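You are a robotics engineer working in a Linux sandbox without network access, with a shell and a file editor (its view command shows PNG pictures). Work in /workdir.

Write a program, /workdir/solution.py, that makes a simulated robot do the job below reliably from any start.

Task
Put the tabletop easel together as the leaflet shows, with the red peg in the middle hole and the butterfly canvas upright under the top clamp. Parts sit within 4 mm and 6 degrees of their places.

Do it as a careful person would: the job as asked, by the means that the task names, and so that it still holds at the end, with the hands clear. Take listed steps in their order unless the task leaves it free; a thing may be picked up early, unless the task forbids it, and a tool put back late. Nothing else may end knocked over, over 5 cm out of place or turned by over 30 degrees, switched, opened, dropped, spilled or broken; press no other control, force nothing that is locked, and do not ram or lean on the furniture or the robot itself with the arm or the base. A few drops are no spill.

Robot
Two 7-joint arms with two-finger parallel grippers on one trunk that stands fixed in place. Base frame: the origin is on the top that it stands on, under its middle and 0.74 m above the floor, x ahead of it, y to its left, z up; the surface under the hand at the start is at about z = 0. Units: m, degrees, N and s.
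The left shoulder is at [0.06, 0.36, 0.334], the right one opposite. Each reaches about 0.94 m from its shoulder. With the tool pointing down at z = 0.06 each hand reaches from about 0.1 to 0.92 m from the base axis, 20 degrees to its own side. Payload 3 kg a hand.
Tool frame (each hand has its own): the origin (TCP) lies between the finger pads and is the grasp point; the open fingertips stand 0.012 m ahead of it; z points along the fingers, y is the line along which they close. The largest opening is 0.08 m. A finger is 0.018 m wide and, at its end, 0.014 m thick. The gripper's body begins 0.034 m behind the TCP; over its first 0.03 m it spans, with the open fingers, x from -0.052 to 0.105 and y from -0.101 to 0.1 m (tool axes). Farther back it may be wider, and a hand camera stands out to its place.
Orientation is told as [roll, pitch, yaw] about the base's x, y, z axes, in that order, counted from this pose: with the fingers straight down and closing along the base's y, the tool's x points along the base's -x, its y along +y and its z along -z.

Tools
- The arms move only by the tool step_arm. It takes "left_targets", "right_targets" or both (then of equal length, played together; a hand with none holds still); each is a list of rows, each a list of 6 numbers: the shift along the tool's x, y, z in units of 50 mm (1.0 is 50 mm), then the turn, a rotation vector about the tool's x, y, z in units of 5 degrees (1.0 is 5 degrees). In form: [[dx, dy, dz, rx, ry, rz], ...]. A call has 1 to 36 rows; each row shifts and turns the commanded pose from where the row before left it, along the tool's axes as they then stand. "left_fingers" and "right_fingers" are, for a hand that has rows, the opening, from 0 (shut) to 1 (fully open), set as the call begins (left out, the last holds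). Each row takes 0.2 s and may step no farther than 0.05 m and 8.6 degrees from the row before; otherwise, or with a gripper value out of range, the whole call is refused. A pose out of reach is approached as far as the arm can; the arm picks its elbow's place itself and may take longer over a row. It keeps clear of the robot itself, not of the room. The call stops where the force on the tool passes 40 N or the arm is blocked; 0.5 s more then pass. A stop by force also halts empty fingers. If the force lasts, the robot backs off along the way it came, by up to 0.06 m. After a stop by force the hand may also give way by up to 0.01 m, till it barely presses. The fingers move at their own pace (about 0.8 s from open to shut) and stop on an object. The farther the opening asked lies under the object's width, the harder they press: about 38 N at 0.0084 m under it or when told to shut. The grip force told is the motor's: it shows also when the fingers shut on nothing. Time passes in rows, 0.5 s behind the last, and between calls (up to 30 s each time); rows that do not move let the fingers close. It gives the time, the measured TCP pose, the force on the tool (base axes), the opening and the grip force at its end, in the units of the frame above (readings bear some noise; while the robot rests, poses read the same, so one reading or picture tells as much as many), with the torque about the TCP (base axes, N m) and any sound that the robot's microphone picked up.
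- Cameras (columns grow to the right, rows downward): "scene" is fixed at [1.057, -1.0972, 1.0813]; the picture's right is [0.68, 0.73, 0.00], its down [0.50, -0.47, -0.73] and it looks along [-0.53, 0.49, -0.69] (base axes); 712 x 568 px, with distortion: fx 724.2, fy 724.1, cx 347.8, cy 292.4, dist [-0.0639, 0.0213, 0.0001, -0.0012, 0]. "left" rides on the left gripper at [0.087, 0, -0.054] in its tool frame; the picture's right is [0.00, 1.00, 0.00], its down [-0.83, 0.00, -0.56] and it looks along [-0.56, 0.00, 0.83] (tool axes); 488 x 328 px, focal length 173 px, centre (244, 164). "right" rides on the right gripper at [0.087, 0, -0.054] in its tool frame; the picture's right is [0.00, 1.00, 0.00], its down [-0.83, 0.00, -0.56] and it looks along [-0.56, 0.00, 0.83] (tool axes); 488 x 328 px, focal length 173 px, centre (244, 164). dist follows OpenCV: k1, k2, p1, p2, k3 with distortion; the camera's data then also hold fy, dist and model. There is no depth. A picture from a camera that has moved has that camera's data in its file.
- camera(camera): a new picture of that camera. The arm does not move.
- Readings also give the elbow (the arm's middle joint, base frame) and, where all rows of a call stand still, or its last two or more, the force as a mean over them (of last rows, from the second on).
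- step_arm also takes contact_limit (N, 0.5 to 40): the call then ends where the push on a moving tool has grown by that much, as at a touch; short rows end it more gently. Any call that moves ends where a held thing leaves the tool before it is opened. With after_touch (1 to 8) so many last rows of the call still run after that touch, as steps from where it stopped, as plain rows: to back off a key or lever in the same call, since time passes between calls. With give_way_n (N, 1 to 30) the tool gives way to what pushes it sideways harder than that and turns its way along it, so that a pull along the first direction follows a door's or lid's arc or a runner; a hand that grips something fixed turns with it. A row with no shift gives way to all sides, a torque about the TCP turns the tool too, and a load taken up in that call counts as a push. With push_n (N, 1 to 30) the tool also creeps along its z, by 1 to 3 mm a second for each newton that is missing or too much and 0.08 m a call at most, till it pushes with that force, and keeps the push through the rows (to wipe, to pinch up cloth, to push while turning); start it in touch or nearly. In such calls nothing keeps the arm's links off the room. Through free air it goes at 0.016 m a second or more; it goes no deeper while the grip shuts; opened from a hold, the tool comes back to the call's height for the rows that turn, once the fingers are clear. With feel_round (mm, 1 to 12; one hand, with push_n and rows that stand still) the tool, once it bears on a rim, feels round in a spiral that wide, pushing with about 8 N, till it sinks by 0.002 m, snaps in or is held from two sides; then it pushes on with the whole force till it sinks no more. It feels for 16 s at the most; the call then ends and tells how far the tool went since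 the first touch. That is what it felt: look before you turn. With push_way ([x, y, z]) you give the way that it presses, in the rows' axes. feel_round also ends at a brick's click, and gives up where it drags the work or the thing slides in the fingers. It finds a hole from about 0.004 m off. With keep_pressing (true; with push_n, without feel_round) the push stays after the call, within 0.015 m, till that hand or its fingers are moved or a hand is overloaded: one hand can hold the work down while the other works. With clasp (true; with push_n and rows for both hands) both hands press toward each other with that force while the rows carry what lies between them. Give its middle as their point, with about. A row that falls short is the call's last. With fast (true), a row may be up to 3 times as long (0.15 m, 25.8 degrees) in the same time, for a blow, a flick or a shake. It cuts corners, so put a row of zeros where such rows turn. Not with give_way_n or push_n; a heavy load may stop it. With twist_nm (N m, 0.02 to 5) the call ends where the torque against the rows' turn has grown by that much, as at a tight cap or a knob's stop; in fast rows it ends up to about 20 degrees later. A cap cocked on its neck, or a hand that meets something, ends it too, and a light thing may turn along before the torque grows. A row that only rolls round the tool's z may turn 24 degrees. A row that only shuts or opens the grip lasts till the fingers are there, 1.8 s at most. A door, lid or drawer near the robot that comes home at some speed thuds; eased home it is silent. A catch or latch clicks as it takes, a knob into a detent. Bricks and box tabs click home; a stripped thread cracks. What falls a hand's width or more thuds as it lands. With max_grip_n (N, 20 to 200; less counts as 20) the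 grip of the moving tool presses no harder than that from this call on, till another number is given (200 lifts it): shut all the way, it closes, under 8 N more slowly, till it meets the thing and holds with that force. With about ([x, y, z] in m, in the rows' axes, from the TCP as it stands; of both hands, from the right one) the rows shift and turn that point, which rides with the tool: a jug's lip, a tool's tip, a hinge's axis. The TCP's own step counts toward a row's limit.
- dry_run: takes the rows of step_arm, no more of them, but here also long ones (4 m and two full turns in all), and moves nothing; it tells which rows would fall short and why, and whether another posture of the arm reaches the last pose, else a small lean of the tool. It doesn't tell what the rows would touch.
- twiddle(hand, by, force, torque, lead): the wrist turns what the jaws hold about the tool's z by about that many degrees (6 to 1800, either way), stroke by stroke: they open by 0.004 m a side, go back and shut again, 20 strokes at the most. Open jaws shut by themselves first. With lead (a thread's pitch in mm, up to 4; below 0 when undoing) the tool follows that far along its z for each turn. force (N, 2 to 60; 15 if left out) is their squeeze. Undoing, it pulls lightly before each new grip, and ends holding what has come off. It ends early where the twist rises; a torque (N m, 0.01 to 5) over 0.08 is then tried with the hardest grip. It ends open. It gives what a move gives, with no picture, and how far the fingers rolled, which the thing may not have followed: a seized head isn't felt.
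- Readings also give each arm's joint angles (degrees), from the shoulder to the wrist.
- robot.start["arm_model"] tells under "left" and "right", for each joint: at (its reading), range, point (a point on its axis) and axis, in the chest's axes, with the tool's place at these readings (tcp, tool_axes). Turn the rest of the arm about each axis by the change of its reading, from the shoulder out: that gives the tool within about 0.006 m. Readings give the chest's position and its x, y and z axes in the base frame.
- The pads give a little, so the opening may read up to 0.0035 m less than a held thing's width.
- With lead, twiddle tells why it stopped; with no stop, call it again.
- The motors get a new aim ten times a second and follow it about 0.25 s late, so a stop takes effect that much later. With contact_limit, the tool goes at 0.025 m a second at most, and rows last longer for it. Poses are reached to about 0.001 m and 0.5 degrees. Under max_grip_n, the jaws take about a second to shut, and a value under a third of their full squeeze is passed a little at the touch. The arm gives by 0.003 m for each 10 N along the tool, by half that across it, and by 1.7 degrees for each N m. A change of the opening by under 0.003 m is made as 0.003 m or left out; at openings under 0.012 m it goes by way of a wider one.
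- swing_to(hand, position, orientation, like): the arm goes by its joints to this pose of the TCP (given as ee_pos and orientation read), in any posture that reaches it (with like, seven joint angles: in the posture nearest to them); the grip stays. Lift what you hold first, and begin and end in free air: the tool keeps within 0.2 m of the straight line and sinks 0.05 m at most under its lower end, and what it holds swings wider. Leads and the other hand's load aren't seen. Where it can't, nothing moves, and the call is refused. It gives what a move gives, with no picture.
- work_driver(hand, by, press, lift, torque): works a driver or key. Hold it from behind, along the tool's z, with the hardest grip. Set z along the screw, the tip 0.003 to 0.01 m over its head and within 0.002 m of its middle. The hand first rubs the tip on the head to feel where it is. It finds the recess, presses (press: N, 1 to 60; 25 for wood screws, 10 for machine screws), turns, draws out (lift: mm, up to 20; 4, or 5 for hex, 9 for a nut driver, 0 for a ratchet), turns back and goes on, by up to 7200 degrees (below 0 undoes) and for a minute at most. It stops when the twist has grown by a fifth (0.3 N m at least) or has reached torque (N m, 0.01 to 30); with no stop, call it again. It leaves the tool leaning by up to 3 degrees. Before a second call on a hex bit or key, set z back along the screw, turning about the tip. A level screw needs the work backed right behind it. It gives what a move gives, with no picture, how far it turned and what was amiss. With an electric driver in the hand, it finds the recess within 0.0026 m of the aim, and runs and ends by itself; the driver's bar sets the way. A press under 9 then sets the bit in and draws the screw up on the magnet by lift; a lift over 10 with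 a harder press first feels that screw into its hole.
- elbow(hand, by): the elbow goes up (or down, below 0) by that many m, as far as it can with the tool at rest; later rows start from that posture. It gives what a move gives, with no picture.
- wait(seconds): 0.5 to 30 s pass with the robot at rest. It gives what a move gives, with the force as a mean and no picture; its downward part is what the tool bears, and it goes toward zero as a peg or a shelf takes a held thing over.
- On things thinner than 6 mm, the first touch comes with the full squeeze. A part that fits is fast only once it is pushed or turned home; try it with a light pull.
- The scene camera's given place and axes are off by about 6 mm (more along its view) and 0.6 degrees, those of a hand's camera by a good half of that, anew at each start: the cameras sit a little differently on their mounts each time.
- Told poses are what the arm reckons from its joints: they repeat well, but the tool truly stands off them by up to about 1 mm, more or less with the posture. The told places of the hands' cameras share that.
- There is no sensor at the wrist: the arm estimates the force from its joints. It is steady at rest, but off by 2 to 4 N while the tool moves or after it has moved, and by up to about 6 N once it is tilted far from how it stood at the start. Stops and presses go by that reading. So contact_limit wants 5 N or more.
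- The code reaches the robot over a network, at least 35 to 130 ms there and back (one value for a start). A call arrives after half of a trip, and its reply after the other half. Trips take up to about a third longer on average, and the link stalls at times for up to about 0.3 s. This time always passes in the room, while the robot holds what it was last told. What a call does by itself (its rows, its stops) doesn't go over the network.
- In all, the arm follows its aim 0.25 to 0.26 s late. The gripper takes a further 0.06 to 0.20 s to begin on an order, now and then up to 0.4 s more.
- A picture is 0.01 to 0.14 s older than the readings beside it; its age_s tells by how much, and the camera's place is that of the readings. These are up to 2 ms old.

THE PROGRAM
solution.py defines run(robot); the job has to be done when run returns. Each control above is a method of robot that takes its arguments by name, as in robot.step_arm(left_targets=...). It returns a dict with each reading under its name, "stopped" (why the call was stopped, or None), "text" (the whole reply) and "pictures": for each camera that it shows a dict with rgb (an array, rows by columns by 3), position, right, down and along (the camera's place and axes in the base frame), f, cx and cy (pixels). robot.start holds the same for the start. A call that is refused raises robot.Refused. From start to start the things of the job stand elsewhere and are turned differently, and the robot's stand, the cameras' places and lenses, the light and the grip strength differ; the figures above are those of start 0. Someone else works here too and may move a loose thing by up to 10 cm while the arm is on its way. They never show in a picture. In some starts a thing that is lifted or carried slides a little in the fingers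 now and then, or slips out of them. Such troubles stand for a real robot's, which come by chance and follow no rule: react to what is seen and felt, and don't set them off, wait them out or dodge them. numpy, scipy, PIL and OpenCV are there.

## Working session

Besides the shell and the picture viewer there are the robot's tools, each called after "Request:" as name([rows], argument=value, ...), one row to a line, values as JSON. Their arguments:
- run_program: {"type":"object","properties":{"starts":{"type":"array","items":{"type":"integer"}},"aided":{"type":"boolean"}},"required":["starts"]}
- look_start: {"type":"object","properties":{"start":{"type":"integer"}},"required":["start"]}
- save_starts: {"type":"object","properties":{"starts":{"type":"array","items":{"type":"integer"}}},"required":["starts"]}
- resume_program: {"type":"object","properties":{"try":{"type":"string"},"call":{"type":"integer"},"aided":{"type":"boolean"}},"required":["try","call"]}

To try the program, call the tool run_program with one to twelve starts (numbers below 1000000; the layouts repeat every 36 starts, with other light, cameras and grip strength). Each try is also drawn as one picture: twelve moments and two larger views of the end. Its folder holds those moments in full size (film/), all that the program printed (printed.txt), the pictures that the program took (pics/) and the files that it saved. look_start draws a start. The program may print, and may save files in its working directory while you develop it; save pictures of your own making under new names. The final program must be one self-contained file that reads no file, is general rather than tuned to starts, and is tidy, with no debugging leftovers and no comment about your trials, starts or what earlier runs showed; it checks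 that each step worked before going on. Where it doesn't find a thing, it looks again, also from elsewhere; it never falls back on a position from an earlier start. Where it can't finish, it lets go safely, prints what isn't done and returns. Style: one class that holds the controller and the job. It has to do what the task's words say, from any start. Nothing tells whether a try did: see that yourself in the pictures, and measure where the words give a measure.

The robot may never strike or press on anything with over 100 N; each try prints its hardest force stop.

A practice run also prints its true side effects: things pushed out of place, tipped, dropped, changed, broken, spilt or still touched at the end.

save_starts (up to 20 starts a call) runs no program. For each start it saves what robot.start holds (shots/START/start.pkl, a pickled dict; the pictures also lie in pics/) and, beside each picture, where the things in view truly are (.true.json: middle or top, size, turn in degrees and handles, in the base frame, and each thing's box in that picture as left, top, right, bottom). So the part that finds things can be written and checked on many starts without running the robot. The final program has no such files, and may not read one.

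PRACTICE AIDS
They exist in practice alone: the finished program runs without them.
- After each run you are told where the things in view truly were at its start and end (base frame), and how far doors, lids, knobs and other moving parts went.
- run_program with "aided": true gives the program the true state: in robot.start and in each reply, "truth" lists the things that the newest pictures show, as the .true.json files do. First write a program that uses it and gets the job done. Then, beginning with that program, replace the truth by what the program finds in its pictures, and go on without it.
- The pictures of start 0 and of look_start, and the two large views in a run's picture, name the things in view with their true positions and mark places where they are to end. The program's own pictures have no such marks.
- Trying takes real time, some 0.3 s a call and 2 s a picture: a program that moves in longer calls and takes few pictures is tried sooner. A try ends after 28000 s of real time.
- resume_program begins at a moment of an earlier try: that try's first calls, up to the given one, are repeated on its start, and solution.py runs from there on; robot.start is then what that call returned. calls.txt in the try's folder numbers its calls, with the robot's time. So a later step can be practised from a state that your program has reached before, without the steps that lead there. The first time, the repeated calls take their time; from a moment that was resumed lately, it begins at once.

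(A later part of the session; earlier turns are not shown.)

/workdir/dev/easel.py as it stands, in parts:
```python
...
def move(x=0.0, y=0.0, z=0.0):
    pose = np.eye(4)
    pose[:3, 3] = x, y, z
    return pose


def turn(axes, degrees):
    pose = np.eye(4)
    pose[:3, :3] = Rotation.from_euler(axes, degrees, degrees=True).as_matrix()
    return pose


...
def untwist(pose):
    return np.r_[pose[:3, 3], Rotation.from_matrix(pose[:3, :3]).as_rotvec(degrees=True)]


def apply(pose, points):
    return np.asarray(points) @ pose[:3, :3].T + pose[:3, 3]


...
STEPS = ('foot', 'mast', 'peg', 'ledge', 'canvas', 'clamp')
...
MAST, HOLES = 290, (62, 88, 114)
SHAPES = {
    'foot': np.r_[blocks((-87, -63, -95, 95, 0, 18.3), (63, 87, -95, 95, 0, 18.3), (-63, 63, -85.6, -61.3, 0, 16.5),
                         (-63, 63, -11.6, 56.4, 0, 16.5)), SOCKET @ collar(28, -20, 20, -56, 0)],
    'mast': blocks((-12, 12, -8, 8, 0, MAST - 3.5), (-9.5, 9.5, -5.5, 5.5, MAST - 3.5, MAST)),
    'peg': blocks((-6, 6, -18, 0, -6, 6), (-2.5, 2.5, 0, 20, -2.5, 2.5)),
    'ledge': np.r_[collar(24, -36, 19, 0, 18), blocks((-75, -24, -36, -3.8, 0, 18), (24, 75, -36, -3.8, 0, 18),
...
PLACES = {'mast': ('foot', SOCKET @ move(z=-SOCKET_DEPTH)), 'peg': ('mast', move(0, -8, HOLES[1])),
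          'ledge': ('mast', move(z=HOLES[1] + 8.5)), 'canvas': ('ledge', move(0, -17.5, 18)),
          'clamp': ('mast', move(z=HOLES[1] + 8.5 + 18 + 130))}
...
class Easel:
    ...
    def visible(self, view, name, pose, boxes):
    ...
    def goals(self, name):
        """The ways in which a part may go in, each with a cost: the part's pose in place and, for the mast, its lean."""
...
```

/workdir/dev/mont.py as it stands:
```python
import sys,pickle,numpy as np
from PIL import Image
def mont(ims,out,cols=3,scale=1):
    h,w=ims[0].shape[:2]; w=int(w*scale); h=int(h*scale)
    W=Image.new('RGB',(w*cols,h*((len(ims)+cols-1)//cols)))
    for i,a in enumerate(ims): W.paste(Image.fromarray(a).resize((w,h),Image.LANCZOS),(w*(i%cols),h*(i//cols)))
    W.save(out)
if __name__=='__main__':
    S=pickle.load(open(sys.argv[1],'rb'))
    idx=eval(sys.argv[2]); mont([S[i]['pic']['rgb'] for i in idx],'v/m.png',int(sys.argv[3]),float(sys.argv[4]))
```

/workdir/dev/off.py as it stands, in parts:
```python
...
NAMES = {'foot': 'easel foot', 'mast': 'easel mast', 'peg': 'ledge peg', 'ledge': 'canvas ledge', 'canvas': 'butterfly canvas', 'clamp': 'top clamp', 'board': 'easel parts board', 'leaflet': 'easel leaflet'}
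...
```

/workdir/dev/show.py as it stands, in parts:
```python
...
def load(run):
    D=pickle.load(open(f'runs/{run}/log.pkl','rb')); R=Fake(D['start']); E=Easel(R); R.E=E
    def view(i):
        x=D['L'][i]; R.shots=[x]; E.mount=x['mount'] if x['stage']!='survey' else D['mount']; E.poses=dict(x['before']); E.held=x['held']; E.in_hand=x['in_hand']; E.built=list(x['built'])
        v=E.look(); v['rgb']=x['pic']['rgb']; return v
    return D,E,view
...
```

```bash
cd /workdir; sed -n 225,372p dev/core.py
```

```text
        self.tool = move(*np.multiply(reply['right_ee_pos'], 1000)) @ turn('xyz', reply['right_orientation']) @ DOWN
        self.joints = np.array(reply['right_joint angles'])
        self.opening = reply['right_grip_width'] * 1000

    def command(self, control, aim, **arguments):
        """Runs a control that aims the tool at a pose, and returns why it was stopped, if it was."""
        reply = control(**arguments)
        self.read(reply)
        self.aim = self.tool if reply['stopped'] else aim @ twist(0.3 * untwist(inv(aim) @ self.tool))
        if self.held and self.opening < self.held_width - 5:
            name, self.held = self.held, None
            self.poses.pop(name)
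            raise RuntimeError(f'the {name} slipped out of the fingers')
        return reply['stopped']

    def swing(self, hand, pose, posture):
        angles = Rotation.from_matrix((pose @ DOWN)[:3, :3]).as_euler('xyz', degrees=True)
        if self.command(self.robot.swing_to, pose if hand == 'right' else self.aim, hand=hand, orientation=angles.tolist(),
                        position=(pose[:3, 3] / 1000).tolist(), like=[float(angle) for angle in posture]):
            raise RuntimeError(f'the {hand} arm was stopped on its way')

    def slide(self, goal, step=20.0, touch=None, about=(0, 0, 0)):
        """Moves a point of the tool straight to the goal, so many mm a row, and tells whether it was stopped."""
        start, way = self.aim @ move(*about), untwist(inv(self.aim @ move(*about)) @ goal @ move(*about))
        count = int(max(norm(goal[:3, 3] - self.aim[:3, 3]) / step, norm(way[3:]) / 6)) + 1
        poses = [start @ twist(way * k / count) @ inv(move(*about)) for k in range(count + 1)]
        rows = [(untwist(inv(a) @ b) / (50, 50, 50, 5, 5, 5)).tolist() for a, b in zip(poses, poses[1:])]
        guard = {'contact_limit': touch} if touch else {}
        for k in range(0, count, 36):
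            stopped = self.command(self.robot.step_arm, poses[min(k + 36, count)], right_targets=rows[k:k + 36], **guard)
            if stopped:
                if "row's line" in stopped:
                    share = apply(inv(start) @ self.tool, about) @ way[:3] / (way[:3] @ way[:3] + 1e-6)
                    self.aim = start @ twist(way * share) @ inv(move(*about))
                return True
        return False

    def jaws(self, opening):
        self.command(self.robot.step_arm, self.aim, right_targets=[[0] * 6], right_fingers=min(opening / 80, 1.0))

    def hand_gaps(self, tools, obstacles):
        """The clearance of the hand and its load at each tool pose."""
        body = [HAND, WRIST, self.fingers(self.opening, self.opening)]
        if self.held:
            body.append(self.in_hand @ SHAPES[self.held])
        return self.gaps(np.array(tools)[:, None] @ np.concatenate(body), obstacles).min(1)

    def open_air(self, pose, obstacles):
        """The lowest pose straight above this one where the hand and its load have room to swing."""
        poses = [move(z=rise) @ pose for rise in range(0, 220, 10)]
        gaps = self.hand_gaps(poses, obstacles)
        passable = np.minimum.accumulate(gaps) > min(gaps[0], 4) - 1
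        return poses[np.argmax(np.minimum(gaps, 25) * passable)]

    def route(self, ends, obstacles):
        """Postures that lead clear of everything from one posture to another, by a detour if need be."""
        random = np.random.default_rng(0)
        best = (-np.inf, None)
        for trial in range(80):
            stops = list(ends)
            for share in ((0.5,), (0.05, 0.95), (0.3,), (0.7,))[trial % 4] if trial else ():
                between = ends[:1] + share * (ends[1] - ends[0])
                shift = random.uniform((-40, -120, 30), (160, 120, 260)) * min(1, 0.2 + trial / 20)
                stops.insert(-1, self.inverse(move(*shift) @ self.forward(between)[0][0], between, 20)[0][0])
            postures = np.concatenate([np.linspace(a, b, int(np.abs(b - a).max() / 3) + 2) for a, b in zip(stops, stops[1:])])
            gaps = np.minimum(self.hand_gaps(self.forward(postures)[0], obstacles), self.arm_gaps(postures, obstacles) + 20)
            wanted = np.minimum(25 if self.held == 'foot' else 45, 18 + np.abs(postures[:, None] - ends).max(2).min(1))
            best = max(best, ((gaps / wanted).min(), stops), key=lambda option: option[0])
            if best[0] >= 1 - trial / 150:
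                return best[1]
        raise RuntimeError('no clear way was found')

    def travel(self, pose, posture=None):
        """Rises to open air, swings the arm over and comes down to the pose."""
        obstacles = self.obstacles()
        if posture is None:
            cost, posture = self.posture([pose], obstacles)
            if np.isinf(cost):
                raise RuntimeError('a pose is out of reach')
        raised, above = self.open_air(self.aim, obstacles), self.open_air(pose, obstacles)
        if raised[2, 3] > self.aim[2, 3] + 1:
            self.slide(raised)
        stops = self.route(np.array([self.joints, self.inverse(above, posture[None])[0][0]]), obstacles)
        for a, b in zip(stops, stops[1:]):
            for stop in np.linspace(a, b, int(np.abs(b - a).max() / 50) + 2)[1:]:
                self.swing('right', self.forward(stop[None])[0][0], stop)
        if above[2, 3] > pose[2, 3] + 1 and self.slide(pose, touch=8):
            raise RuntimeError('the hand met something on its way down')

    # ---- Sight

    @staticmethod
    def outline(name):
        """Points along a thing's bevelled edges, each with the normals of the two faces that meet there."""
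        def spoke(k):
            return np.array([np.cos(k * np.pi / 12), 0, np.sin(k * np.pi / 12)])

        def rim(radius, y, z, face, sense=1):
            return [(radius * spoke(k) + (0, y, z), face * Y, sense * spoke(k)) for k in range(24)]

        if name == 'peg':
            sides = [((8.5 if y < 0 else 3.75) * spoke(k) + y * Y, spoke(k - 0.5), spoke(k + 0.5))
                     for k in range(24) for y in np.arange(-16.5, 16, 1.5)]
            return np.array(rim(8.5, -17.5, 0, -1) + rim(8.5, 0, 0, 1) + rim(2.6, 20, 0, 1)[::3] + sides)
        found, unit = [], inv(SHAPES[name])
        for box, axis, s, t in itertools.product(SHAPES[name], range(3), (-1, 1), (-1, 1)):
            u, v, w = box[:3, axis], s * box[:3, (axis + 1) % 3], t * box[:3, (axis + 2) % 3]
            count = int(norm(u)) + 1
            points = box[:3, 3] + v + w + np.outer((2 * np.arange(count) + 1) / count - 1, u)
            v, w = v / norm(v), w / norm(w)
            for side in (v - w, w - v, v + w):
                local = (points + 0.2 * side) @ unit[:, :3, :3].transpose(0, 2, 1) + unit[:, None, :3, 3]
                points = points[~(np.abs(local) <= 1).all(2).any(0)]
            found += [(point - 0.25 * (v + w), v, w) for point in points]
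        if name == 'mast':
            for z, side in itertools.product(HOLES, (-1, 1)):
                found += rim(4, 8 * side, z, side, -1)
        return np.array(found)

    @staticmethod
    def hidden(boxes, points, eye):
        unit = inv(boxes)
        spin, length = unit[:, :3, :3].transpose(0, 2, 1), norm(eye - points, axis=1)
        start, way = points @ spin + unit[:, None, :3, 3], (eye - points) / length[:, None] @ spin + 1e-12
        enter, leave = ((-np.sign(way) - start) / way).max(2), ((np.sign(way) - start) / way).min(2)
        return (np.minimum(leave, length) - np.maximum(enter, 0) > 0.4).any(0)

    def look(self):
        picture = self.robot.camera(camera='right')['pictures']['right']
        hand = np.r_[HAND, self.fingers(self.opening - 2, self.opening + 4)]
        return {'image': cv2.GaussianBlur(picture['rgb'].astype(np.float32), (0, 0), 0.6), 'tool': self.tool,
                'f': picture['f'], 'centre': np.array([picture['cx'], picture['cy']]) - 0.5,
                'hand': self.tool @ move(1.5, 0, 1.5) @ hand}

    def project(self, view, points):
        """Pixels, places in the camera's frame, and which points are in the picture."""
        local = apply(inv(view['tool'] @ self.mount), points)
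        pixels = local[:, :2] / np.maximum(local[:, 2:], 1) * view['f'] + view['centre']
        return pixels, local, (local[:, 2] > 20) & (np.abs(pixels - view['centre']) < view['centre'] - 4).all(1)

    @staticmethod
    def colours(view, pixels):
        return cv2.remap(view['image'], pixels.astype(np.float32), None, cv2.INTER_LINEAR, borderMode=cv2.BORDER_REPLICATE)

    def visible(self, view, name, pose, boxes):
        edges, eye = self.edges[name], (view['tool'] @ self.mount)[:3, 3]
        points, normals = apply(pose, edges[:, 0]), edges[:, 1:] @ pose[:3, :3].T
        facing = np.einsum('nij,nj->ni', normals, eye - points) > 0
```

View /workdir/start0/pics/000_scene.png

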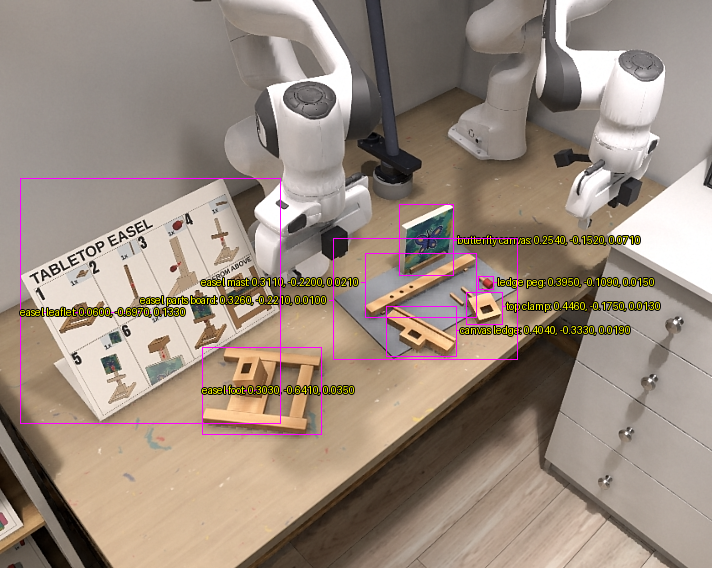

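```bash
cd /workdir; sed -n 372,432p dev/core.py; cat dev/n.sh dev/tr.sh dev/ed.py dev/show.py; ls runs
```

```text
        facing = np.einsum('nij,nj->ni', normals, eye - points) > 0
        sharp = (normals[:, 0] * normals[:, 1]).sum(1) < 0.5
        _, local, inside = self.project(view, points)
        stride = 1 if name == 'peg' else np.clip(local[:, 2] // 120, 1, 3)
        keep = inside & facing.any(1) & (sharp | ~facing.all(1)) & (np.arange(len(points)) % stride == 0)
        keep[keep] = ~self.hidden(np.r_[boxes, view['hand']], (points + 0.25 * normals.sum(1))[keep], eye)
        return edges[keep]

    def match(self, view, pose, edges, reach):
        """For each edge point the nearest clear edge in the picture: its pixel, its outward normal and a weight."""
        points = apply(pose, edges[:, 0])
        pixels = self.project(view, points)[0]
        along = self.project(view, points + np.cross(edges[:, 1], edges[:, 2]) @ pose[:3, :3].T)[0] - pixels
        along /= norm(along, axis=1, keepdims=True) + 1e-9
        across, steps = along[:, ::-1] * (1, -1), np.arange(-reach - 1, reach + 1.1, 0.5)
        outward = self.project(view, points + (edges[:, 1] + edges[:, 2]) @ pose[:3, :3].T)[0] - pixels
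        across *= np.where((across * outward).sum(1, keepdims=True) < 0, -1, 1)
        line = pixels[:, None] + steps[:, None] * across[:, None]
        profile = sum(self.colours(view, line + k * along[:, None]) for k in (-1, 0, 1)) / 3
        contrast = 200 * norm(profile[:, 3:-1] - profile[:, 1:-3], axis=2) / (profile[:, 2:-2].mean(2) + 60)
        slope = norm(profile[:, 2:] ** 1.5 - profile[:, :-2] ** 1.5, axis=2)
        left, middle, right, steps = slope[:, :-2], slope[:, 1:-1], slope[:, 2:], steps[2:-2]
        merit = ((middle >= left) & (middle > right)) * np.minimum(contrast, 25) * np.exp(-1.4 * (steps / reach) ** 2)
        pick = np.arange(len(points)), merit.argmax(1)
        shift = steps[pick[1]] + 0.25 * (left - right)[pick] / np.minimum((left - 2 * middle + right)[pick], -1e-6)
        weight = np.clip((contrast[pick] - 4) / 12, 0, 1) * (merit[pick] > 0)
        return pixels + (shift * (weight > 0))[:, None] * across, across, weight

    def fit(self, views, groups, reaches=(6, 4, 2.5, 1.5), calibrate=False):
        """Fits things to the edges in the pictures, and with calibrate also the camera's seat on the hand.

        A group moves as one: it is a dict of guessed poses, a frame, and its slack in that frame.
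        Returns the poses and their support, the share of the visible edges that the pictures bear out.
        """
        poses = {name: pose for group in groups for name, pose in group[0].items()}
        slack = np.concatenate([group[2] for group in groups] + [(4, 4, 8, 1, 1, 1) if calibrate else [1e-4] * 6])
        state, mount = np.zeros(len(slack)), self.mount
        for reach in reaches:
            boxes = np.concatenate([pose @ SHAPES[name] for name, pose in {**self.poses, **poses}.items()
                                    if name != 'board' or name in poses])
            pairs = []
            for k, (members, frame, _) in enumerate(groups):
                for name, view in itertools.product(members, views):
                    edges = self.visible(view, name, poses[name], boxes)
                    if len(edges):
                        pairs.append((slice(6 * k, 6 * k + 6), frame, name, view, edges[:, 0],
                                      *self.match(view, poses[name], edges, reach)))
            for _ in range(3):
                matrix, vector = np.diag(slack ** -2.0), -state / slack ** 2
                borne, count = 0, 10
                for own, frame, name, view, points, found, across, weight in pairs:
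                    pixels, local, _ = self.project(view, apply(poses[name], points))
                    error = ((found - pixels) * across).sum(1)
                    pull = np.c_[across, -(across * local[:, :2]).sum(1) / local[:, 2]] * view['f'] / local[:, 2:]
                    to_frame = inv(frame) @ view['tool'] @ self.mount
                    push, lever = pull @ to_frame[:3, :3].T, apply(to_frame, local) - state[own][:3]
                    jacobian = np.zeros((len(points), len(state)))
                    jacobian[:, own] = np.c_[push, np.radians(np.cross(lever, push))]
                    jacobian[:, -6:] = -np.c_[pull, np.radians(np.cross(local, pull))]
                    trust = weight / (1 + (4 * error / reach) ** 2)
                    # Blur makes a thing look a little fatter or thinner; that must not count as distance.
#!/bin/bash
# n.sh run pattern [count]
grep -E "$2" runs/$1/notes.txt | sed -E 's/ +/ /g; s/\[ /[/g; s/the force on the tool changed by as much as//; s/ q \[.*\]//; s/PROBE //' | cut -c1-130 | head -${3:-40}
#!/bin/bash
# brief: troubles, stops and checks
for r in "$@"; do echo "== $r"; grep -E "TROUBLE|SOUND|misplacement" runs/$r/notes.txt | sed -E 's/PROBE misplacement/mis/; s/ +/ /g' | tr '\n' ' ' | cut -c1-900; echo; done
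class F:
    def __init__(s,p): s.p=p; s.c=open(p).read()
    def rep(s,a,b):
        assert a in s.c, a
        s.c=s.c.replace(a,b); return s
    def cut(s,a,b,new):
        i=s.c.index(a); j=s.c.index(b,i) if b else len(s.c); s.c=s.c[:i]+new+s.c[j:]; return s
    def save(s): open(s.p,'w').write(s.c)
from off import *
from mont import mont
def load(run):
    D=pickle.load(open(f'runs/{run}/log.pkl','rb')); R=Fake(D['start']); E=Easel(R); R.E=E
    def view(i):
        x=D['L'][i]; R.shots=[x]; E.mount=x['mount'] if x['stage']!='survey' else D['mount']; E.poses=dict(x['before']); E.held=x['held']; E.in_hand=x['in_hand']; E.built=list(x['built'])
        v=E.look(); v['rgb']=x['pic']['rgb']; return v
    return D,E,view
def draw(E,v,poses,scale=2):
    im=cv2.resize(v['rgb'],None,fx=scale,fy=scale,interpolation=cv2.INTER_CUBIC)
    if not poses: return im
    boxes=np.concatenate([T@SHAPES[n] for n,T in poses.items()])
    for n,T in poses.items():
        e=E.visible(v,n,T,boxes)
        if len(e):
            for u,w in np.round((E.project(v,apply(T,e[:,0]))[0]+.5)*scale-.5).astype(int): im[w:w+1+(scale>2),u:u+2]=(0,0,255)
    return im
if __name__=='__main__':
    D,E,view=load(sys.argv[1]); ims=[]; sc=float(sys.argv[4]); crop=eval(sys.argv[5]) if len(sys.argv)>5 else None
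    for i in eval(sys.argv[2]):
        v=view(i); x=D['L'][i]; P={**x['before'],**({x['held']:x['tool']@x['in_hand']} if x['held'] else {}),**x.get('after',{})}; P.pop('leaflet',None)
        im=draw(E,v,P,sc)
        if crop: im=im[int(crop[2]*sc):int(crop[3]*sc),int(crop[0]*sc):int(crop[1]*sc)]
        im=np.ascontiguousarray(im); cv2.putText(im,f"{i} {x['stage']}",(4,16),0,.55,(255,0,0),2); ims.append(im)
    mont(ims,'v/m.png',int(sys.argv[3]),1)
003_start20
004_start20
005_start27
006_start32
007_start36
007_start37
007_start38
007_start39
007_start40
007_start41
007_start42
007_start43
007_start44
007_start45
007_start46
007_start47
008_start37
009_start37
010_start38
011_start38
012_start38
012_start39
013_start39
014_start39
015_start40
015_start41
015_start42
015_start43
016_start40
017_start42
018_start40
018_start41
018_start44
018_start45
019_start40
020_start48
020_start49
020_start50
020_start51
020_start52
020_start53
020_start54
020_start55
020_start56
020_start57
020_start58
020_start59
021_start40
```

```bash
cd /workdir; cat dev/t4.py dev/t15.py dev/t16.py; dev/tr.sh runs/020* | head -120
```

```text
from show import *
import glob
def resurvey(D):
    R=Fake(D['start'],(D.get('shots') or D['L'])[:6]); E=Easel(R); R.E=E; E.travel=lambda *a,**k:None; E.survey(); del E.travel
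    return E,sum([x['truth'] or [] for x in (D.get('shots') or D['L'])[:6]],[])
if __name__=='__main__':
    for p in sys.argv[1:]:
        t=time.time(); E,truth=resurvey(pickle.load(open(p,'rb')))
        print(p[9:16],round(time.time()-t,1),*[f'{n[:3]}{err(n,T,truth).round().astype(int) if np.isfinite(err(n,T,truth)).all() else ""}' for n,T in E.poses.items()])
from show import *
for run in sys.argv[1:]:
    D,E,view=load(run); out=[]
    for i,x in enumerate(D['L']):
        if x['stage']=='put canvas' or x['stage']=='put ledge' or x['stage']=='put mast':
            v=view(i); E.read(x['read']); n=x['held']; E.probe=lambda t:out.append(t[5:]); E.measure_load(v); T=E.poses[n]
            out.append(f"{n} err {T[:3,:3].T@err(n,T,x['truth'])[:3]}\n")
    print(run,'\n',*out)
from show import *
# true displacement in hand, per first held view
for run in sys.argv[1:]:
    D=pickle.load(open(f'runs/{run}/log.pkl','rb')); out=[]; seen=None
    for x in D['L']:
        n=x['held']
        if n and n!=seen and x['truth']:
            T=x['tool']@x['in_hand']; e=err(n,T,x['truth']); t=[a for a in x['truth'] if a['name']==NAMES[n]]
            if t:
                tl=np.degrees(np.arccos(abs(T[2,1 if n=='peg' else 2]))); out.append(f"{n[:3]}{(-e[:3]).round().astype(int)}{t[0]['tilt']-tl:.0f}".replace('[ ','[').replace('  ',' '))
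                F=x['read']['right_finger_force']
        seen=n
    if out: print(run[-2:],F,*out)
== runs/020_start48

== runs/020_start49

== runs/020_start50

== runs/020_start51

== runs/020_start52

== runs/020_start53

== runs/020_start54

== runs/020_start55

== runs/020_start56

== runs/020_start57

== runs/020_start58

== runs/020_start59
grep: runs/runs/020_start48/notes.txt: No such file or directory
grep: runs/runs/020_start49/notes.txt: No such file or directory
grep: runs/runs/020_start50/notes.txt: No such file or directory
grep: runs/runs/020_start51/notes.txt: No such file or directory
grep: runs/runs/020_start52/notes.txt: No such file or directory
grep: runs/runs/020_start53/notes.txt: No such file or directory
grep: runs/runs/020_start54/notes.txt: No such file or directory
grep: runs/runs/020_start55/notes.txt: No such file or directory
grep: runs/runs/020_start56/notes.txt: No such file or directory
grep: runs/runs/020_start57/notes.txt: No such file or directory
grep: runs/runs/020_start58/notes.txt: No such file or directory
grep: runs/runs/020_start59/notes.txt: No such file or directory
```

```bash
cd /workdir; dev/tr.sh 020_start{48..59}; cat dev/off.py; cat dev/t12.py; python3 dev/t16.py 020_start{48..59} 018_start{40,41,44,45}
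```

```text
== 020_start48
[64 check mast] mis 0.20 0.75 [91 put peg] TROUBLE the peg did not go into its place [103 put peg] TROUBLE the peg did not go into its place [113 put peg] TROUBLE the peg did not go into its place [125 put peg] TROUBLE the peg did not go into its place [135 put peg] TROUBLE the peg did not go into its place [145 put peg] TROUBLE the peg did not go into its place [150 put peg] TROUBLE the peg slipped out of the fingers 

== 020_start49
[1 survey] TROUBLE no clear way was found 

== 020_start50
[36 put foot] TROUBLE the foot met something on its way [42 put foot] TROUBLE the foot met something on its way [48 put foot] TROUBLE the foot met something on its way [54 put foot] TROUBLE the foot met something on its way [60 put foot] TROUBLE the foot met something on its way [66 put foot] TROUBLE the foot met something on its way [72 put foot] TROUBLE the foot met something on its way 

== 020_start51

== 020_start52
[70 check mast] mis 0.26 0.80 [100 check peg] mis 0.06 0.59 [124 check ledge] mis 0.19 0.72 [149 check canvas] mis 0.20 0.89 [175 check clamp] mis 0.11 0.61 

== 020_start53
[70 check mast] mis 0.46 0.73 [99 check peg] mis 0.24 0.64 [120 check ledge] mis 0.38 0.78 [141 check canvas] mis 0.50 0.86 [167 check clamp] mis 0.12 0.71 

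== 020_start54
[66 put mast] TROUBLE the mast did not go into its place [80 check mast] mis 0.58 0.73 [105 put peg] TROUBLE the peg did not go into its place [106 put peg] TROUBLE the peg cannot reach its place as it is held 

== 020_start55
[69 check mast] mis 0.29 0.77 [98 check peg] mis 0.07 0.63 [122 check ledge] mis 0.14 0.76 [147 check canvas] mis 0.45 0.86 [171 check clamp] mis 0.22 0.76 

== 020_start56
[65 check mast] mis 0.53 0.82 [94 check peg] mis 0.66 0.65 [100 take ledge] TROUBLE the ledge is not where it was [134 check ledge] mis 0.63 0.17 [156 check canvas] mis 1.49 0.24 [181 check clamp] mis 0.45 0.30 

== 020_start57
[39 put foot] TROUBLE the foot did not go into its place [77 check mast] mis 0.51 0.79 [102 put peg] TROUBLE the peg did not go into its place [116 check peg] mis 0.19 0.67 [138 check ledge] mis 0.38 0.74 [163 check canvas] mis 0.12 0.80 [187 check clamp] mis 0.27 0.79 

== 020_start58
[35 put foot] TROUBLE the foot met something on its way [41 put foot] TROUBLE the foot met something on its way [47 put foot] TROUBLE the foot met something on its way [53 put foot] TROUBLE the foot met something on its way [59 put foot] TROUBLE the foot met something on its way [65 put foot] TROUBLE the foot met something on its way [71 put foot] TROUBLE the foot met something on its way 

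== 020_start59
[70 check mast] mis 0.27 0.76 [99 check peg] mis 0.09 0.65 [124 check ledge] mis 0.24 0.76 [148 check canvas] mis 0.40 0.85 [174 check clamp] mis 0.17 0.78 

import sys,pickle,time,json; sys.path.insert(0,'/workdir/dev')
import easel
from easel import *
np.set_printoptions(suppress=True,linewidth=200,precision=1)
NAMES = {'foot': 'easel foot', 'mast': 'easel mast', 'peg': 'ledge peg', 'ledge': 'canvas ledge', 'canvas': 'butterfly canvas', 'clamp': 'top clamp', 'board': 'easel parts board', 'leaflet': 'easel leaflet'}
MID = {'foot': (0, 0, 35), 'mast': (0, 0, 145), 'peg': (0, 1, 0), 'ledge': (0, -8.5, 12.5), 'canvas': (0, 0, 65), 'clamp': (0, -8.5, 5.5), 'board': (0, 0, 10), 'leaflet': (0, 0, 133)}
def err(name, pose, truth):
    t = [x for x in truth if x['name'] == NAMES[name]]
    if not t: return np.full(4, np.nan)
    yaw = np.degrees(np.arctan2(pose[1, 0], pose[0, 0]))
    return np.r_[apply(pose, np.array(MID[name])) - np.multiply(t[0]['centre'], 1000), (yaw - t[0]['yaw'] + 180) % 360 - 180]
class Fake:
    def __init__(s,start,shots=()): s.start=start; s.shots=list(shots)
    def camera(s,camera):
        x=s.shots.pop(0); s.E.read(x['read']); return dict(pictures={'right':x['pic']})
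def surveyed(path):
    D=pickle.load(open(path,'rb')); R=Fake(D['start'],D['shots']); E=Easel(R); R.E=E
    E.travel=lambda *a,**k:None
    look=E.look
    E.survey(); del E.travel
    return E,sum([x['truth'] or [] for x in D['shots']],[])
if __name__=='__main__':
    out={}
    for s in range(36,48):
        t=time.time(); E,truth=surveyed(f'runs/007_start{s}/survey.pkl')
        print(s,round(time.time()-t,1),*[f'{n[:3]}{err(n,T,truth).round()}' for n,T in E.poses.items()])
        out[s]=E.poses
    pickle.dump(out,open('dev/poses.pkl','wb'))
from show import *
for run in sys.argv[2:]:
    D=pickle.load(open(f'runs/{run}/log.pkl','rb')); n=sys.argv[1]
    for i,x in enumerate(D['L']):
        t=[a for a in x['truth'] or [] if a['name']==NAMES[n]]
        if x['stage'].endswith(n) and t and n in x.get('after',{}):
            T=x['after'][n]; e=err(n,T,x['truth']); print(run[-2:],i,x['stage'],'est-true in part frame',T[:3,:3].T@e[:3],round(e[3],1),t[0]['size'],t[0]['tilt'],round(np.degrees(np.arccos(T[2,2])),1))
48 38.1 foo[0 1 1]-0 mas[0 1 -1]-1 peg[-3 -2 -3]-1
50 28.9 foo[-1  5 -20]-0
52 29.0 foo[0 0 1]-0 mas[0 1 0]-0 peg[0 0 1]0 led[0 -1 0]0 can[0 0 1]-0 cla[0 -1 2]-2
53 27.3 foo[0 1 0]-0 mas[-1 2 -2]-0 peg[0 0 0]1 led[0 0 -1]-0 can[0 1 -1]-1 cla[0 0 -1]-0
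54 22.6 foo[1 0 0]-0 mas[0 -1 -1]-0 peg[-2 0 -2]-2
55 22.0 foo[0 0 0]-0 mas[0 2 -2]-0 peg[-1 0 0]0 led[0 0 0]-1 can[1 0 0]-0 cla[0 1 -1]1
56 39.7 foo[-1 0 0]-0 mas[1 -1 1]-0 peg[-1 2 1]-1 led[-1 0 -1]1 can[0 0 0]-0 cla[-1 -2 -1]-1
57 29.0 foo[ 0  4 -19]-0 mas[1 0 0]0 peg[1 1 0]-0 led[1 0 1]-0 can[1 0 0]-0 cla[0 0 0]-1
58 37.2 foo[-1  4 -20]-0
59 35.6 foo[1 0 0]-0 mas[-1 0 -1]1 peg[0 -1 0]-1 led[0 -1 0]-1 can[1 -1 0]-0 cla[0 0 -1]-1
40 22.6 foo[0 0 0]-0 mas[-1 1 -2]-0 peg[-1 -1 -1]-1 led[-1 0 -2]0
41 30.5 foo[0 0 2]-0 mas[0 -1 -1]0 peg[0 -1 0]-1 led[0 -1 1]-0 can[0 -1 1]-0 cla[0 -1 1]0
44 33.7 foo[0 0 0]-0 mas[0 1 -1]-0 peg[0 -1 0]0 led[0 0 0]-0 can[1 0 1]-0 cla[0 0 -1]-1
45 42.9 foo[0 1 -1]-0 mas[-1 1 -3]1 peg[0 0 -1]0 led[0 0 0]-0 can[1 0 -1]0 cla[2 1 -2]-1
```

```bash
cd /workdir; ls shots | tr '\n' ' '; ls shots/1 shots/1/pics; cat > dev/t17.py <<'E'
from off import *
import glob
rel={}
for p in sorted(glob.glob('shots/*/pics/*scene.true.json')):
    T=json.load(open(p)); T=T if isinstance(T,list) else T.get('things',T)
    d={t['name']:t for t in T}
    b=d[NAMES['board']]; B=move(*np.multiply(b['centre'],1000))@turn('z',b['yaw'])
    for n in STEPS:
        if NAMES[n] in d:
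            t=d[NAMES[n]]; rel.setdefault(n,[]).append(np.r_[apply(inv(B),np.multiply(t['centre'],1000)),(t['yaw']-b['yaw']+180)%360-180,t['tilt']])
    rel.setdefault('board',[]).append(np.r_[B[:3,3],b['yaw'],0])
for n,r in rel.items(): r=np.array(r); print(n,len(r),r.min(0),r.max(0))
E
python3 dev/t17.py
```

```text
0 1 10 11 12 13 14 15 16 17 18 19 2 20 21 22 23 24 25 26 27 28 29 3 30 31 32 33 34 35 4 5 6 7 8 9 shots/1:
pics
start.pkl

shots/1/pics:
000_left.json
000_left.png
000_left.true.json
000_right.json
000_right.png
000_right.true.json
000_scene.json
000_scene.png
000_scene.true.jsonTraceback (most recent call last):
  File "/workdir/dev/t17.py", line 7, in <module>
    b=d[NAMES['board']]; B=move(*np.multiply(b['centre'],1000))@turn('z',b['yaw'])
      ~^^^^^^^^^^^^^^^^
KeyError: 'easel parts board'
```

```bash
cd /workdir; sed -i "s|for p in sorted(glob.glob('shots/\*/pics/\*scene.true.json')):|for p in sorted(glob.glob('shots/*')):|; s|    T=json.load(open(p)); T=.*|    T=sum([(lambda T:T if isinstance(T,list) else T.get('things',T))(json.load(open(q))) for q in glob.glob(p+'/pics/*.true.json')],[])|; s|    b=d\[NAMES|    if NAMES['board'] not in d: print(p,'no board'); continue\n    b=d[NAMES|" dev/t17.py; python3 dev/t17.py
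cat > dev/t18.py <<'E'
from off import *
import glob
from mont import mont
ims=[]
for s in range(36):
    for cam in ('scene','left','right'):
        T=json.load(open(f'shots/{s}/pics/000_{cam}.true.json')); T=T if isinstance(T,list) else T.get('things',T)
        t=[t for t in T if t['name']==NAMES['canvas']]
        if t:
            b=[v for k,v in t[0].items() if 'box' in k][0]; im=cv2.imread(f'shots/{s}/pics/000_{cam}.png')[...,::-1]
            l,u,r,d=[int(max(x,0)) for x in b]
            if r-l>10 and d-u>10 and im[u:d,l:r].size: ims.append(cv2.resize(im[u:d,l:r],(110,130),interpolation=cv2.INTER_CUBIC)); break
mont(ims,'v/m.png',9,1)
E
python3 dev/t18.py
```

```text
shots/21 no board
shots/28 no board
foot 34 [-419.7 -100.2   25.  -166.     0. ] [-303.9  123.7   25.   167.     0. ]
mast 34 [-0.8 14.1 11.  90.  90. ] [ 0.9 15.5 11.  90.  90. ]
peg 34 [119.3 -55.2   5.    0.   90. ] [121.2 -52.8   5.    0.   90. ]
ledge 34 [-161.4 -128.1    7.  -173.     0. ] [-47.4 -63.9   9.  160.    5. ]
canvas 34 [59.2 78.8 61.   0.   0. ] [61.3 81.  61.   0.   0. ]
clamp 34 [  17.3 -118.3    3.  -135.     0. ] [179.7 -56.   10.  179.   18. ]
board 34 [ 240. -263.   10.   72.    0.] [ 355. -160.   10.  104.    0.]Traceback (most recent call last):
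  File "/workdir/dev/t18.py", line 10, in <module>
    b=[v for k,v in t[0].items() if 'box' in k][0]; im=cv2.imread(f'shots/{s}/pics/000_{cam}.png')[...,::-1]
      ~~~~~~~~~~~~~~~~~~~~~~~~~~~~~~~~~~~~~~~~~^^^
IndexError: list index out of range
```

View /workdir/v/m.png

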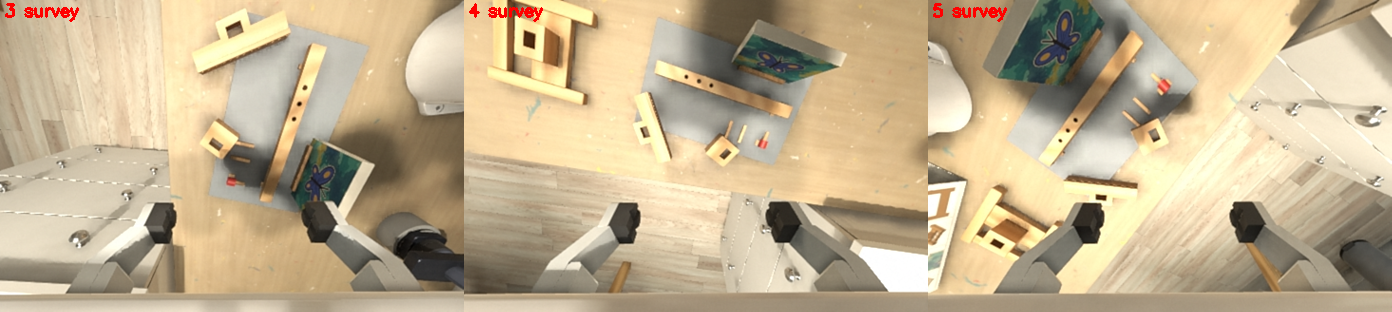

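```bash
cd /workdir; python3 -c "
import json; print(json.load(open('shots/1/pics/000_scene.true.json')))" | cut -c1-700
```

```text
{'time_s': 0.0, 'things': [{'name': 'easel foot', 'centre': [0.288, -0.539, 0.035], 'size': [0.174, 0.19, 0.07], 'yaw': -78.0, 'tilt': 0, 'foot_top_z': [0.0, 0.07], 'box': [296, 303, 418, 398]}, {'name': 'easel mast', 'centre': [0.289, -0.164, 0.021], 'size': [0.024, 0.016, 0.29], 'yaw': 178.0, 'tilt': 90, 'foot_top_z': [0.013, 0.029], 'box': [389, 202, 424, 261]}, {'name': 'ledge peg', 'centre': [0.363, -0.047, 0.015], 'size': [0.017, 0.017, 0.038], 'yaw': 88.0, 'tilt': 90, 'foot_top_z': [0.006, 0.023], 'box': [453, 187, 471, 197]}, {'name': 'canvas ledge', 'centre': [0.389, -0.307, 0.019], 'size': [0.15, 0.055, 0.025], 'yaw': 168.0, 'tilt': 0, 'foot_top_z': [0.006, 0.031], 'box': [412, 243
```

```bash
cd /workdir; sed -i "s|        if t:|        if t and 'box' in t[0]:|" dev/t18.py; python3 dev/t18.py
```

```text
(no output)
```

View /workdir/v/m.png

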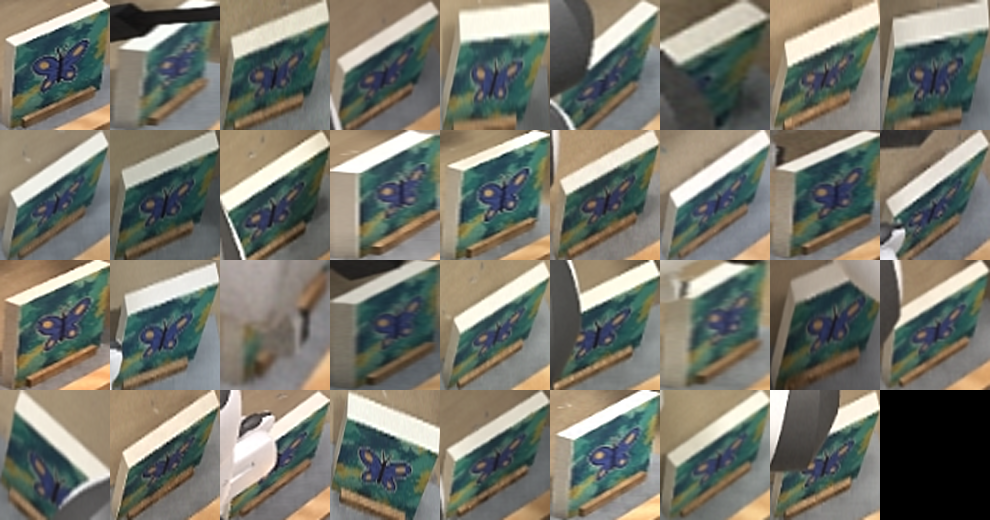

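```bash
cd /workdir; for s in 48 52 53 54 55 56 57 59; do echo == $s; dev/n.sh 020_start$s "put peg.*(load|slid |tip)" 8 | sed 's/put peg//' | tr '\n' ' '; echo; done; python3 dev/show.py 020_start48 "[i for i,x in enumerate(D['L']) if x['stage']=='put peg'][:4]" 2 3 "(160,110,330,260)"
```

```text
== 48
[88 ] tip [0.7 7.5 -0. ] 0.52 [90 ] tip [0.7 16.9 2.4] 0.36 [100 ] tip [1.7 6.1 -1. ] 0.48 [102 ] tip [1.7 18. 1.7] 0.34 [112 ] tip [1. 8. 2.] 0.27 [122 ] tip [1.3 6.2 -0.7] 0.49 [124 ] tip [1.7 19.9 3.3] 0.32 [134 ] tip [2.1 7.3 0.6] 0.30 
== 52
[95 ] tip [-0.2 7.9 1. ] 0.47 [97 ] tip [-0.2 19.2 0.7] 0.48 
== 53
[94 ] tip [0.1 6.5 -0.6] 0.53 [96 ] tip [0.3 19.4 -0.7] 0.54 
== 54
[104 ] tip [-0.2 3.1 0.2] 0.59 
== 55
[93 ] tip [-0.4 8.6 -0.6] 0.57 [95 ] tip [-0.1 19.6 0.2] 0.56 
== 56
[89 ] tip [1.1 8.1 0. ] 0.52 [91 ] tip [-0.1 19.4 0.1] 0.49 
== 57
[101 ] tip [1.6 7.5 2.4] 0.37 [111 ] tip [0. 6.6 0.7] 0.51 [113 ] tip [0. 19.1 0.8] 0.50 
== 59
[94 ] tip [0.7 7.7 0. ] 0.53 [96 ] tip [0.5 19.7 0.3] 0.54 Traceback (most recent call last):
    fh = fp.fileno()
         ^^^^^^^^^
AttributeError: '_idat' object has no attribute 'fileno'

During handling of the above exception, another exception occurred:

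Traceback (most recent call last):
  File "/workdir/dev/show.py", line 25, in <module>
    mont(ims,'v/m.png',int(sys.argv[3]),1)
    ~~~~^^^^^^^^^^^^^^^^^^^^^^^^^^^^^^^^^^
  File "/workdir/dev/mont.py", line 7, in mont
    W.save(out)
    ~~~~~~^^^^^
ValueError: cannot write empty image
```

View /workdir/v/m.png

```bash
cd /workdir; for s in 48 52 53 54 55 56 57 59; do echo -n "$s "; grep -A3 -E "put peg\] (BEGIN|slide)" runs/020_start$s/notes.txt | grep -E "PROBE (load|slid)" | head -4 | sed -E 's/.*PROBE //; s/ +/ /g' | tr '\n' ' '; echo; done; python3 dev/show.py 020_start48 "[i for i,x in enumerate(D['L']) if x['stage']=='put peg'][:4]" 4 3 "(190,300,120,260)"
```

```text
48 load 0.28 0.52 slid [ 1.4 -0.2 1.4 0.1 6.5 0.1] load 0.39 0.67 slid [ 0.2 -0.3 1. 0. -0.1 -0. ] 
52 load 0.58 0.65 slid [ 0. -0. 0.1 0. 0.2 0. ] 
53 load 0.49 0.76 slid [ 0. -1.7 -0.1 0. 0. 0. ] 
54 load 0.22 0.63 slid [-0.8 -0.4 4.9 0. -3.8 -0.1] 
55 load 0.39 0.77 slid [ 0. -0.5 -0.2 0. 0.2 0. ] 
56 load 0.41 0.56 slid [-0.1 0.3 -0.8 -0. 0. 0. ] 
57 load 0.53 0.76 slid [-0.1 -0.6 -0.5 0. 0.1 -0. ] load 0.47 0.76 slid [ 0. -0.1 -0. 0. -0. -0. ] 
59 load 0.49 0.58 slid [ 0.1 -1. 0.4 0. 0.1 0. ] 
```

View /workdir/v/m.png

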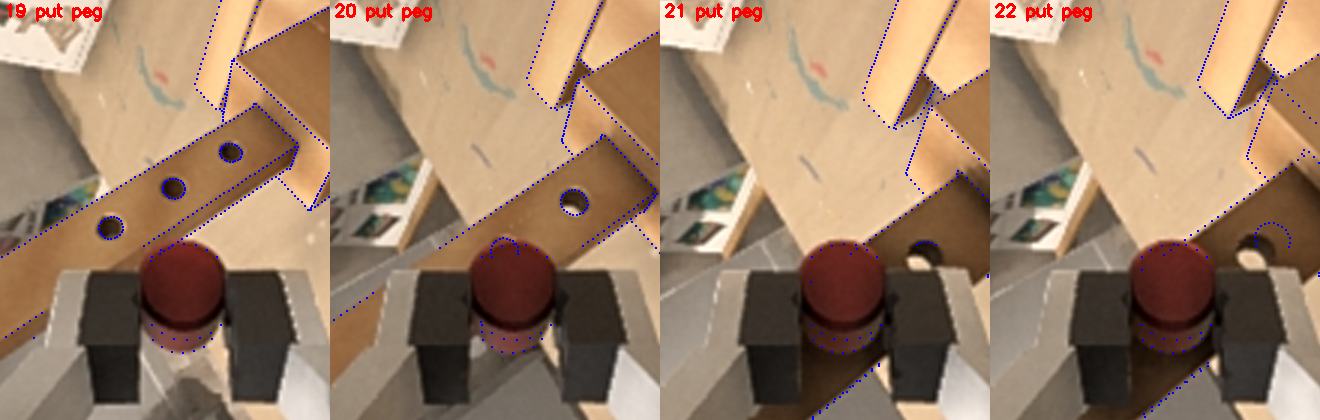

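```bash
cd /workdir; cat > dev/t19.py <<'E'
from show import *
for n in ('ledge','canvas','clamp'):
  for s in (52,53,55,56,57,59):
    D,E,view=load(f'020_start{s}')
    i=[i for i,x in enumerate(D['L']) if x['stage']=='put '+n][0]; v=view(i); x=D['L'][i]
    goal=E.goals(n)[0][1]; rise=0 if n=='canvas' else MAST-PLACES[n][1][2,3]; out=[]
    for off in ((0,-40,25),(0,-70,25),(0,-100,25),(0,-70,-10),(0,-70,55),(0,60,25)):
        P=goal@move(*off)@move(z=rise); w=dict(v,tool=P@inv(E.in_hand)); w['hand']=w['tool']@inv(v['tool'])@v['hand']
        poses={**E.poses,n:P}; boxes=np.concatenate([T@SHAPES[k] for k,T in poses.items()])
        out.append('/'.join(str(len(E.visible(w,k,poses[k],boxes))) for k in ('foot','mast')))
    print(n,s,untwist(inv(E.in_hand))[:3].round(),*out)
E
python3 dev/t19.py; grep -h "PROBE lower" runs/020_start5[2359]/notes.txt | grep -E "lower -" | sed -E 's/ +/ /g; s/PROBE lower//' | tr '\n' ' '; python3 dev/show.py 020_start56 "[i for i,x in enumerate(D['L']) if x['stage'] in ('put ledge','check ledge')]" 2 1.3
```

```text
ledge 52 [ 62. -20.  16.] 76/181 104/294 151/316 137/322 92/266 62/155
ledge 53 [-62. -20.  17.] 77/164 104/289 151/308 137/314 95/255 70/169
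ledge 55 [ 62. -20.  17.] 55/122 89/285 136/305 125/317 82/253 66/168
ledge 56 [-62. -20.  20.] 67/172 86/293 135/309 100/316 70/266 71/176
ledge 57 [ 62. -20.  17.] 53/190 88/298 129/312 102/321 66/267 57/181
ledge 59 [ 62. -20.  17.] 48/93 71/256 121/296 99/287 65/228 76/201
canvas 52 [ 54.   0. 122.] 117/336 145/334 245/266 181/251 131/313 74/347
canvas 53 [ 54.   0. 123.] 125/334 132/332 213/264 163/252 122/310 55/344
canvas 55 [ 54.   0. 122.] 127/342 141/340 242/253 172/243 124/316 76/352
canvas 56 [ 54.   0. 123.] 120/340 141/338 242/251 157/240 127/317 66/352
canvas 57 [ 54.   0. 122.] 121/333 131/331 230/275 151/254 128/308 64/344
canvas 59 [ 54.   0. 121.] 134/347 123/324 192/251 158/234 112/318 63/358
clamp 52 [  0. -21.  17.] 114/122 108/122 156/122 76/122 143/122 60/64
clamp 53 [  0. -21.  17.] 113/129 120/124 162/124 106/124 166/124 65/68
clamp 55 [-0.  4. 17.] 197/10 200/47 129/91 150/71 209/12 254/76
clamp 56 [  0. -20.  17.] 113/126 77/123 127/123 61/123 87/124 67/60
clamp 57 [12. -8. 18.] 39/72 75/154 82/161 86/164 92/129 47/83
clamp 59 [  0. -20.  17.] 116/133 145/124 176/124 131/124 171/124 66/53
[36 put foot]  -3 [-0.1 -0.2 -0.5] True [67 put mast]  -6 [-1.6 1.1 0.3] True [121 put ledge]  -2.5 [-0.2 0.3 0. ] True [146 put canvas]  -2.5 [-0. 0.5 -2.2] False [172 put clamp]  -2.5 [ 0.2 -0.2 -1.3] True [37 put foot]  -3 [-0.1 0.3 0.5] True [67 put mast]  -6 [-1.6 0.2 1.5] True [117 put ledge]  -2.5 [-1.4 1. -1.2] False [138 put canvas]  -2.5 [ 0.7 -0.2 -1.8] False [164 put clamp]  -2.5 [ 0. -0.1 -0.7] True [37 put foot]  -3 [-0.3 -0.1 0.7] True [66 put mast]  -6 [-0.3 -0.7 0.9] True [119 put ledge]  -2.5 [-0.4 -0. -1.1] True [144 put canvas]  -2.5 [-0.3 -0.1 -1.8] False [168 put clamp]  -2.5 [ 0. -0.2 -0.1] False [37 put foot]  -3 [-0.1 -0.3 -0.7] True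 [67 put mast]  -6 [-0.7 -0.4 1.2] True [121 put ledge]  -2.5 [ 0.6 0.2 -1. ] False [145 put canvas]  -2.5 [ 0.3 -0.1 -1.8] True [171 put clamp]  -2.5 [-0.3 -0.7 -0.5] False 
```

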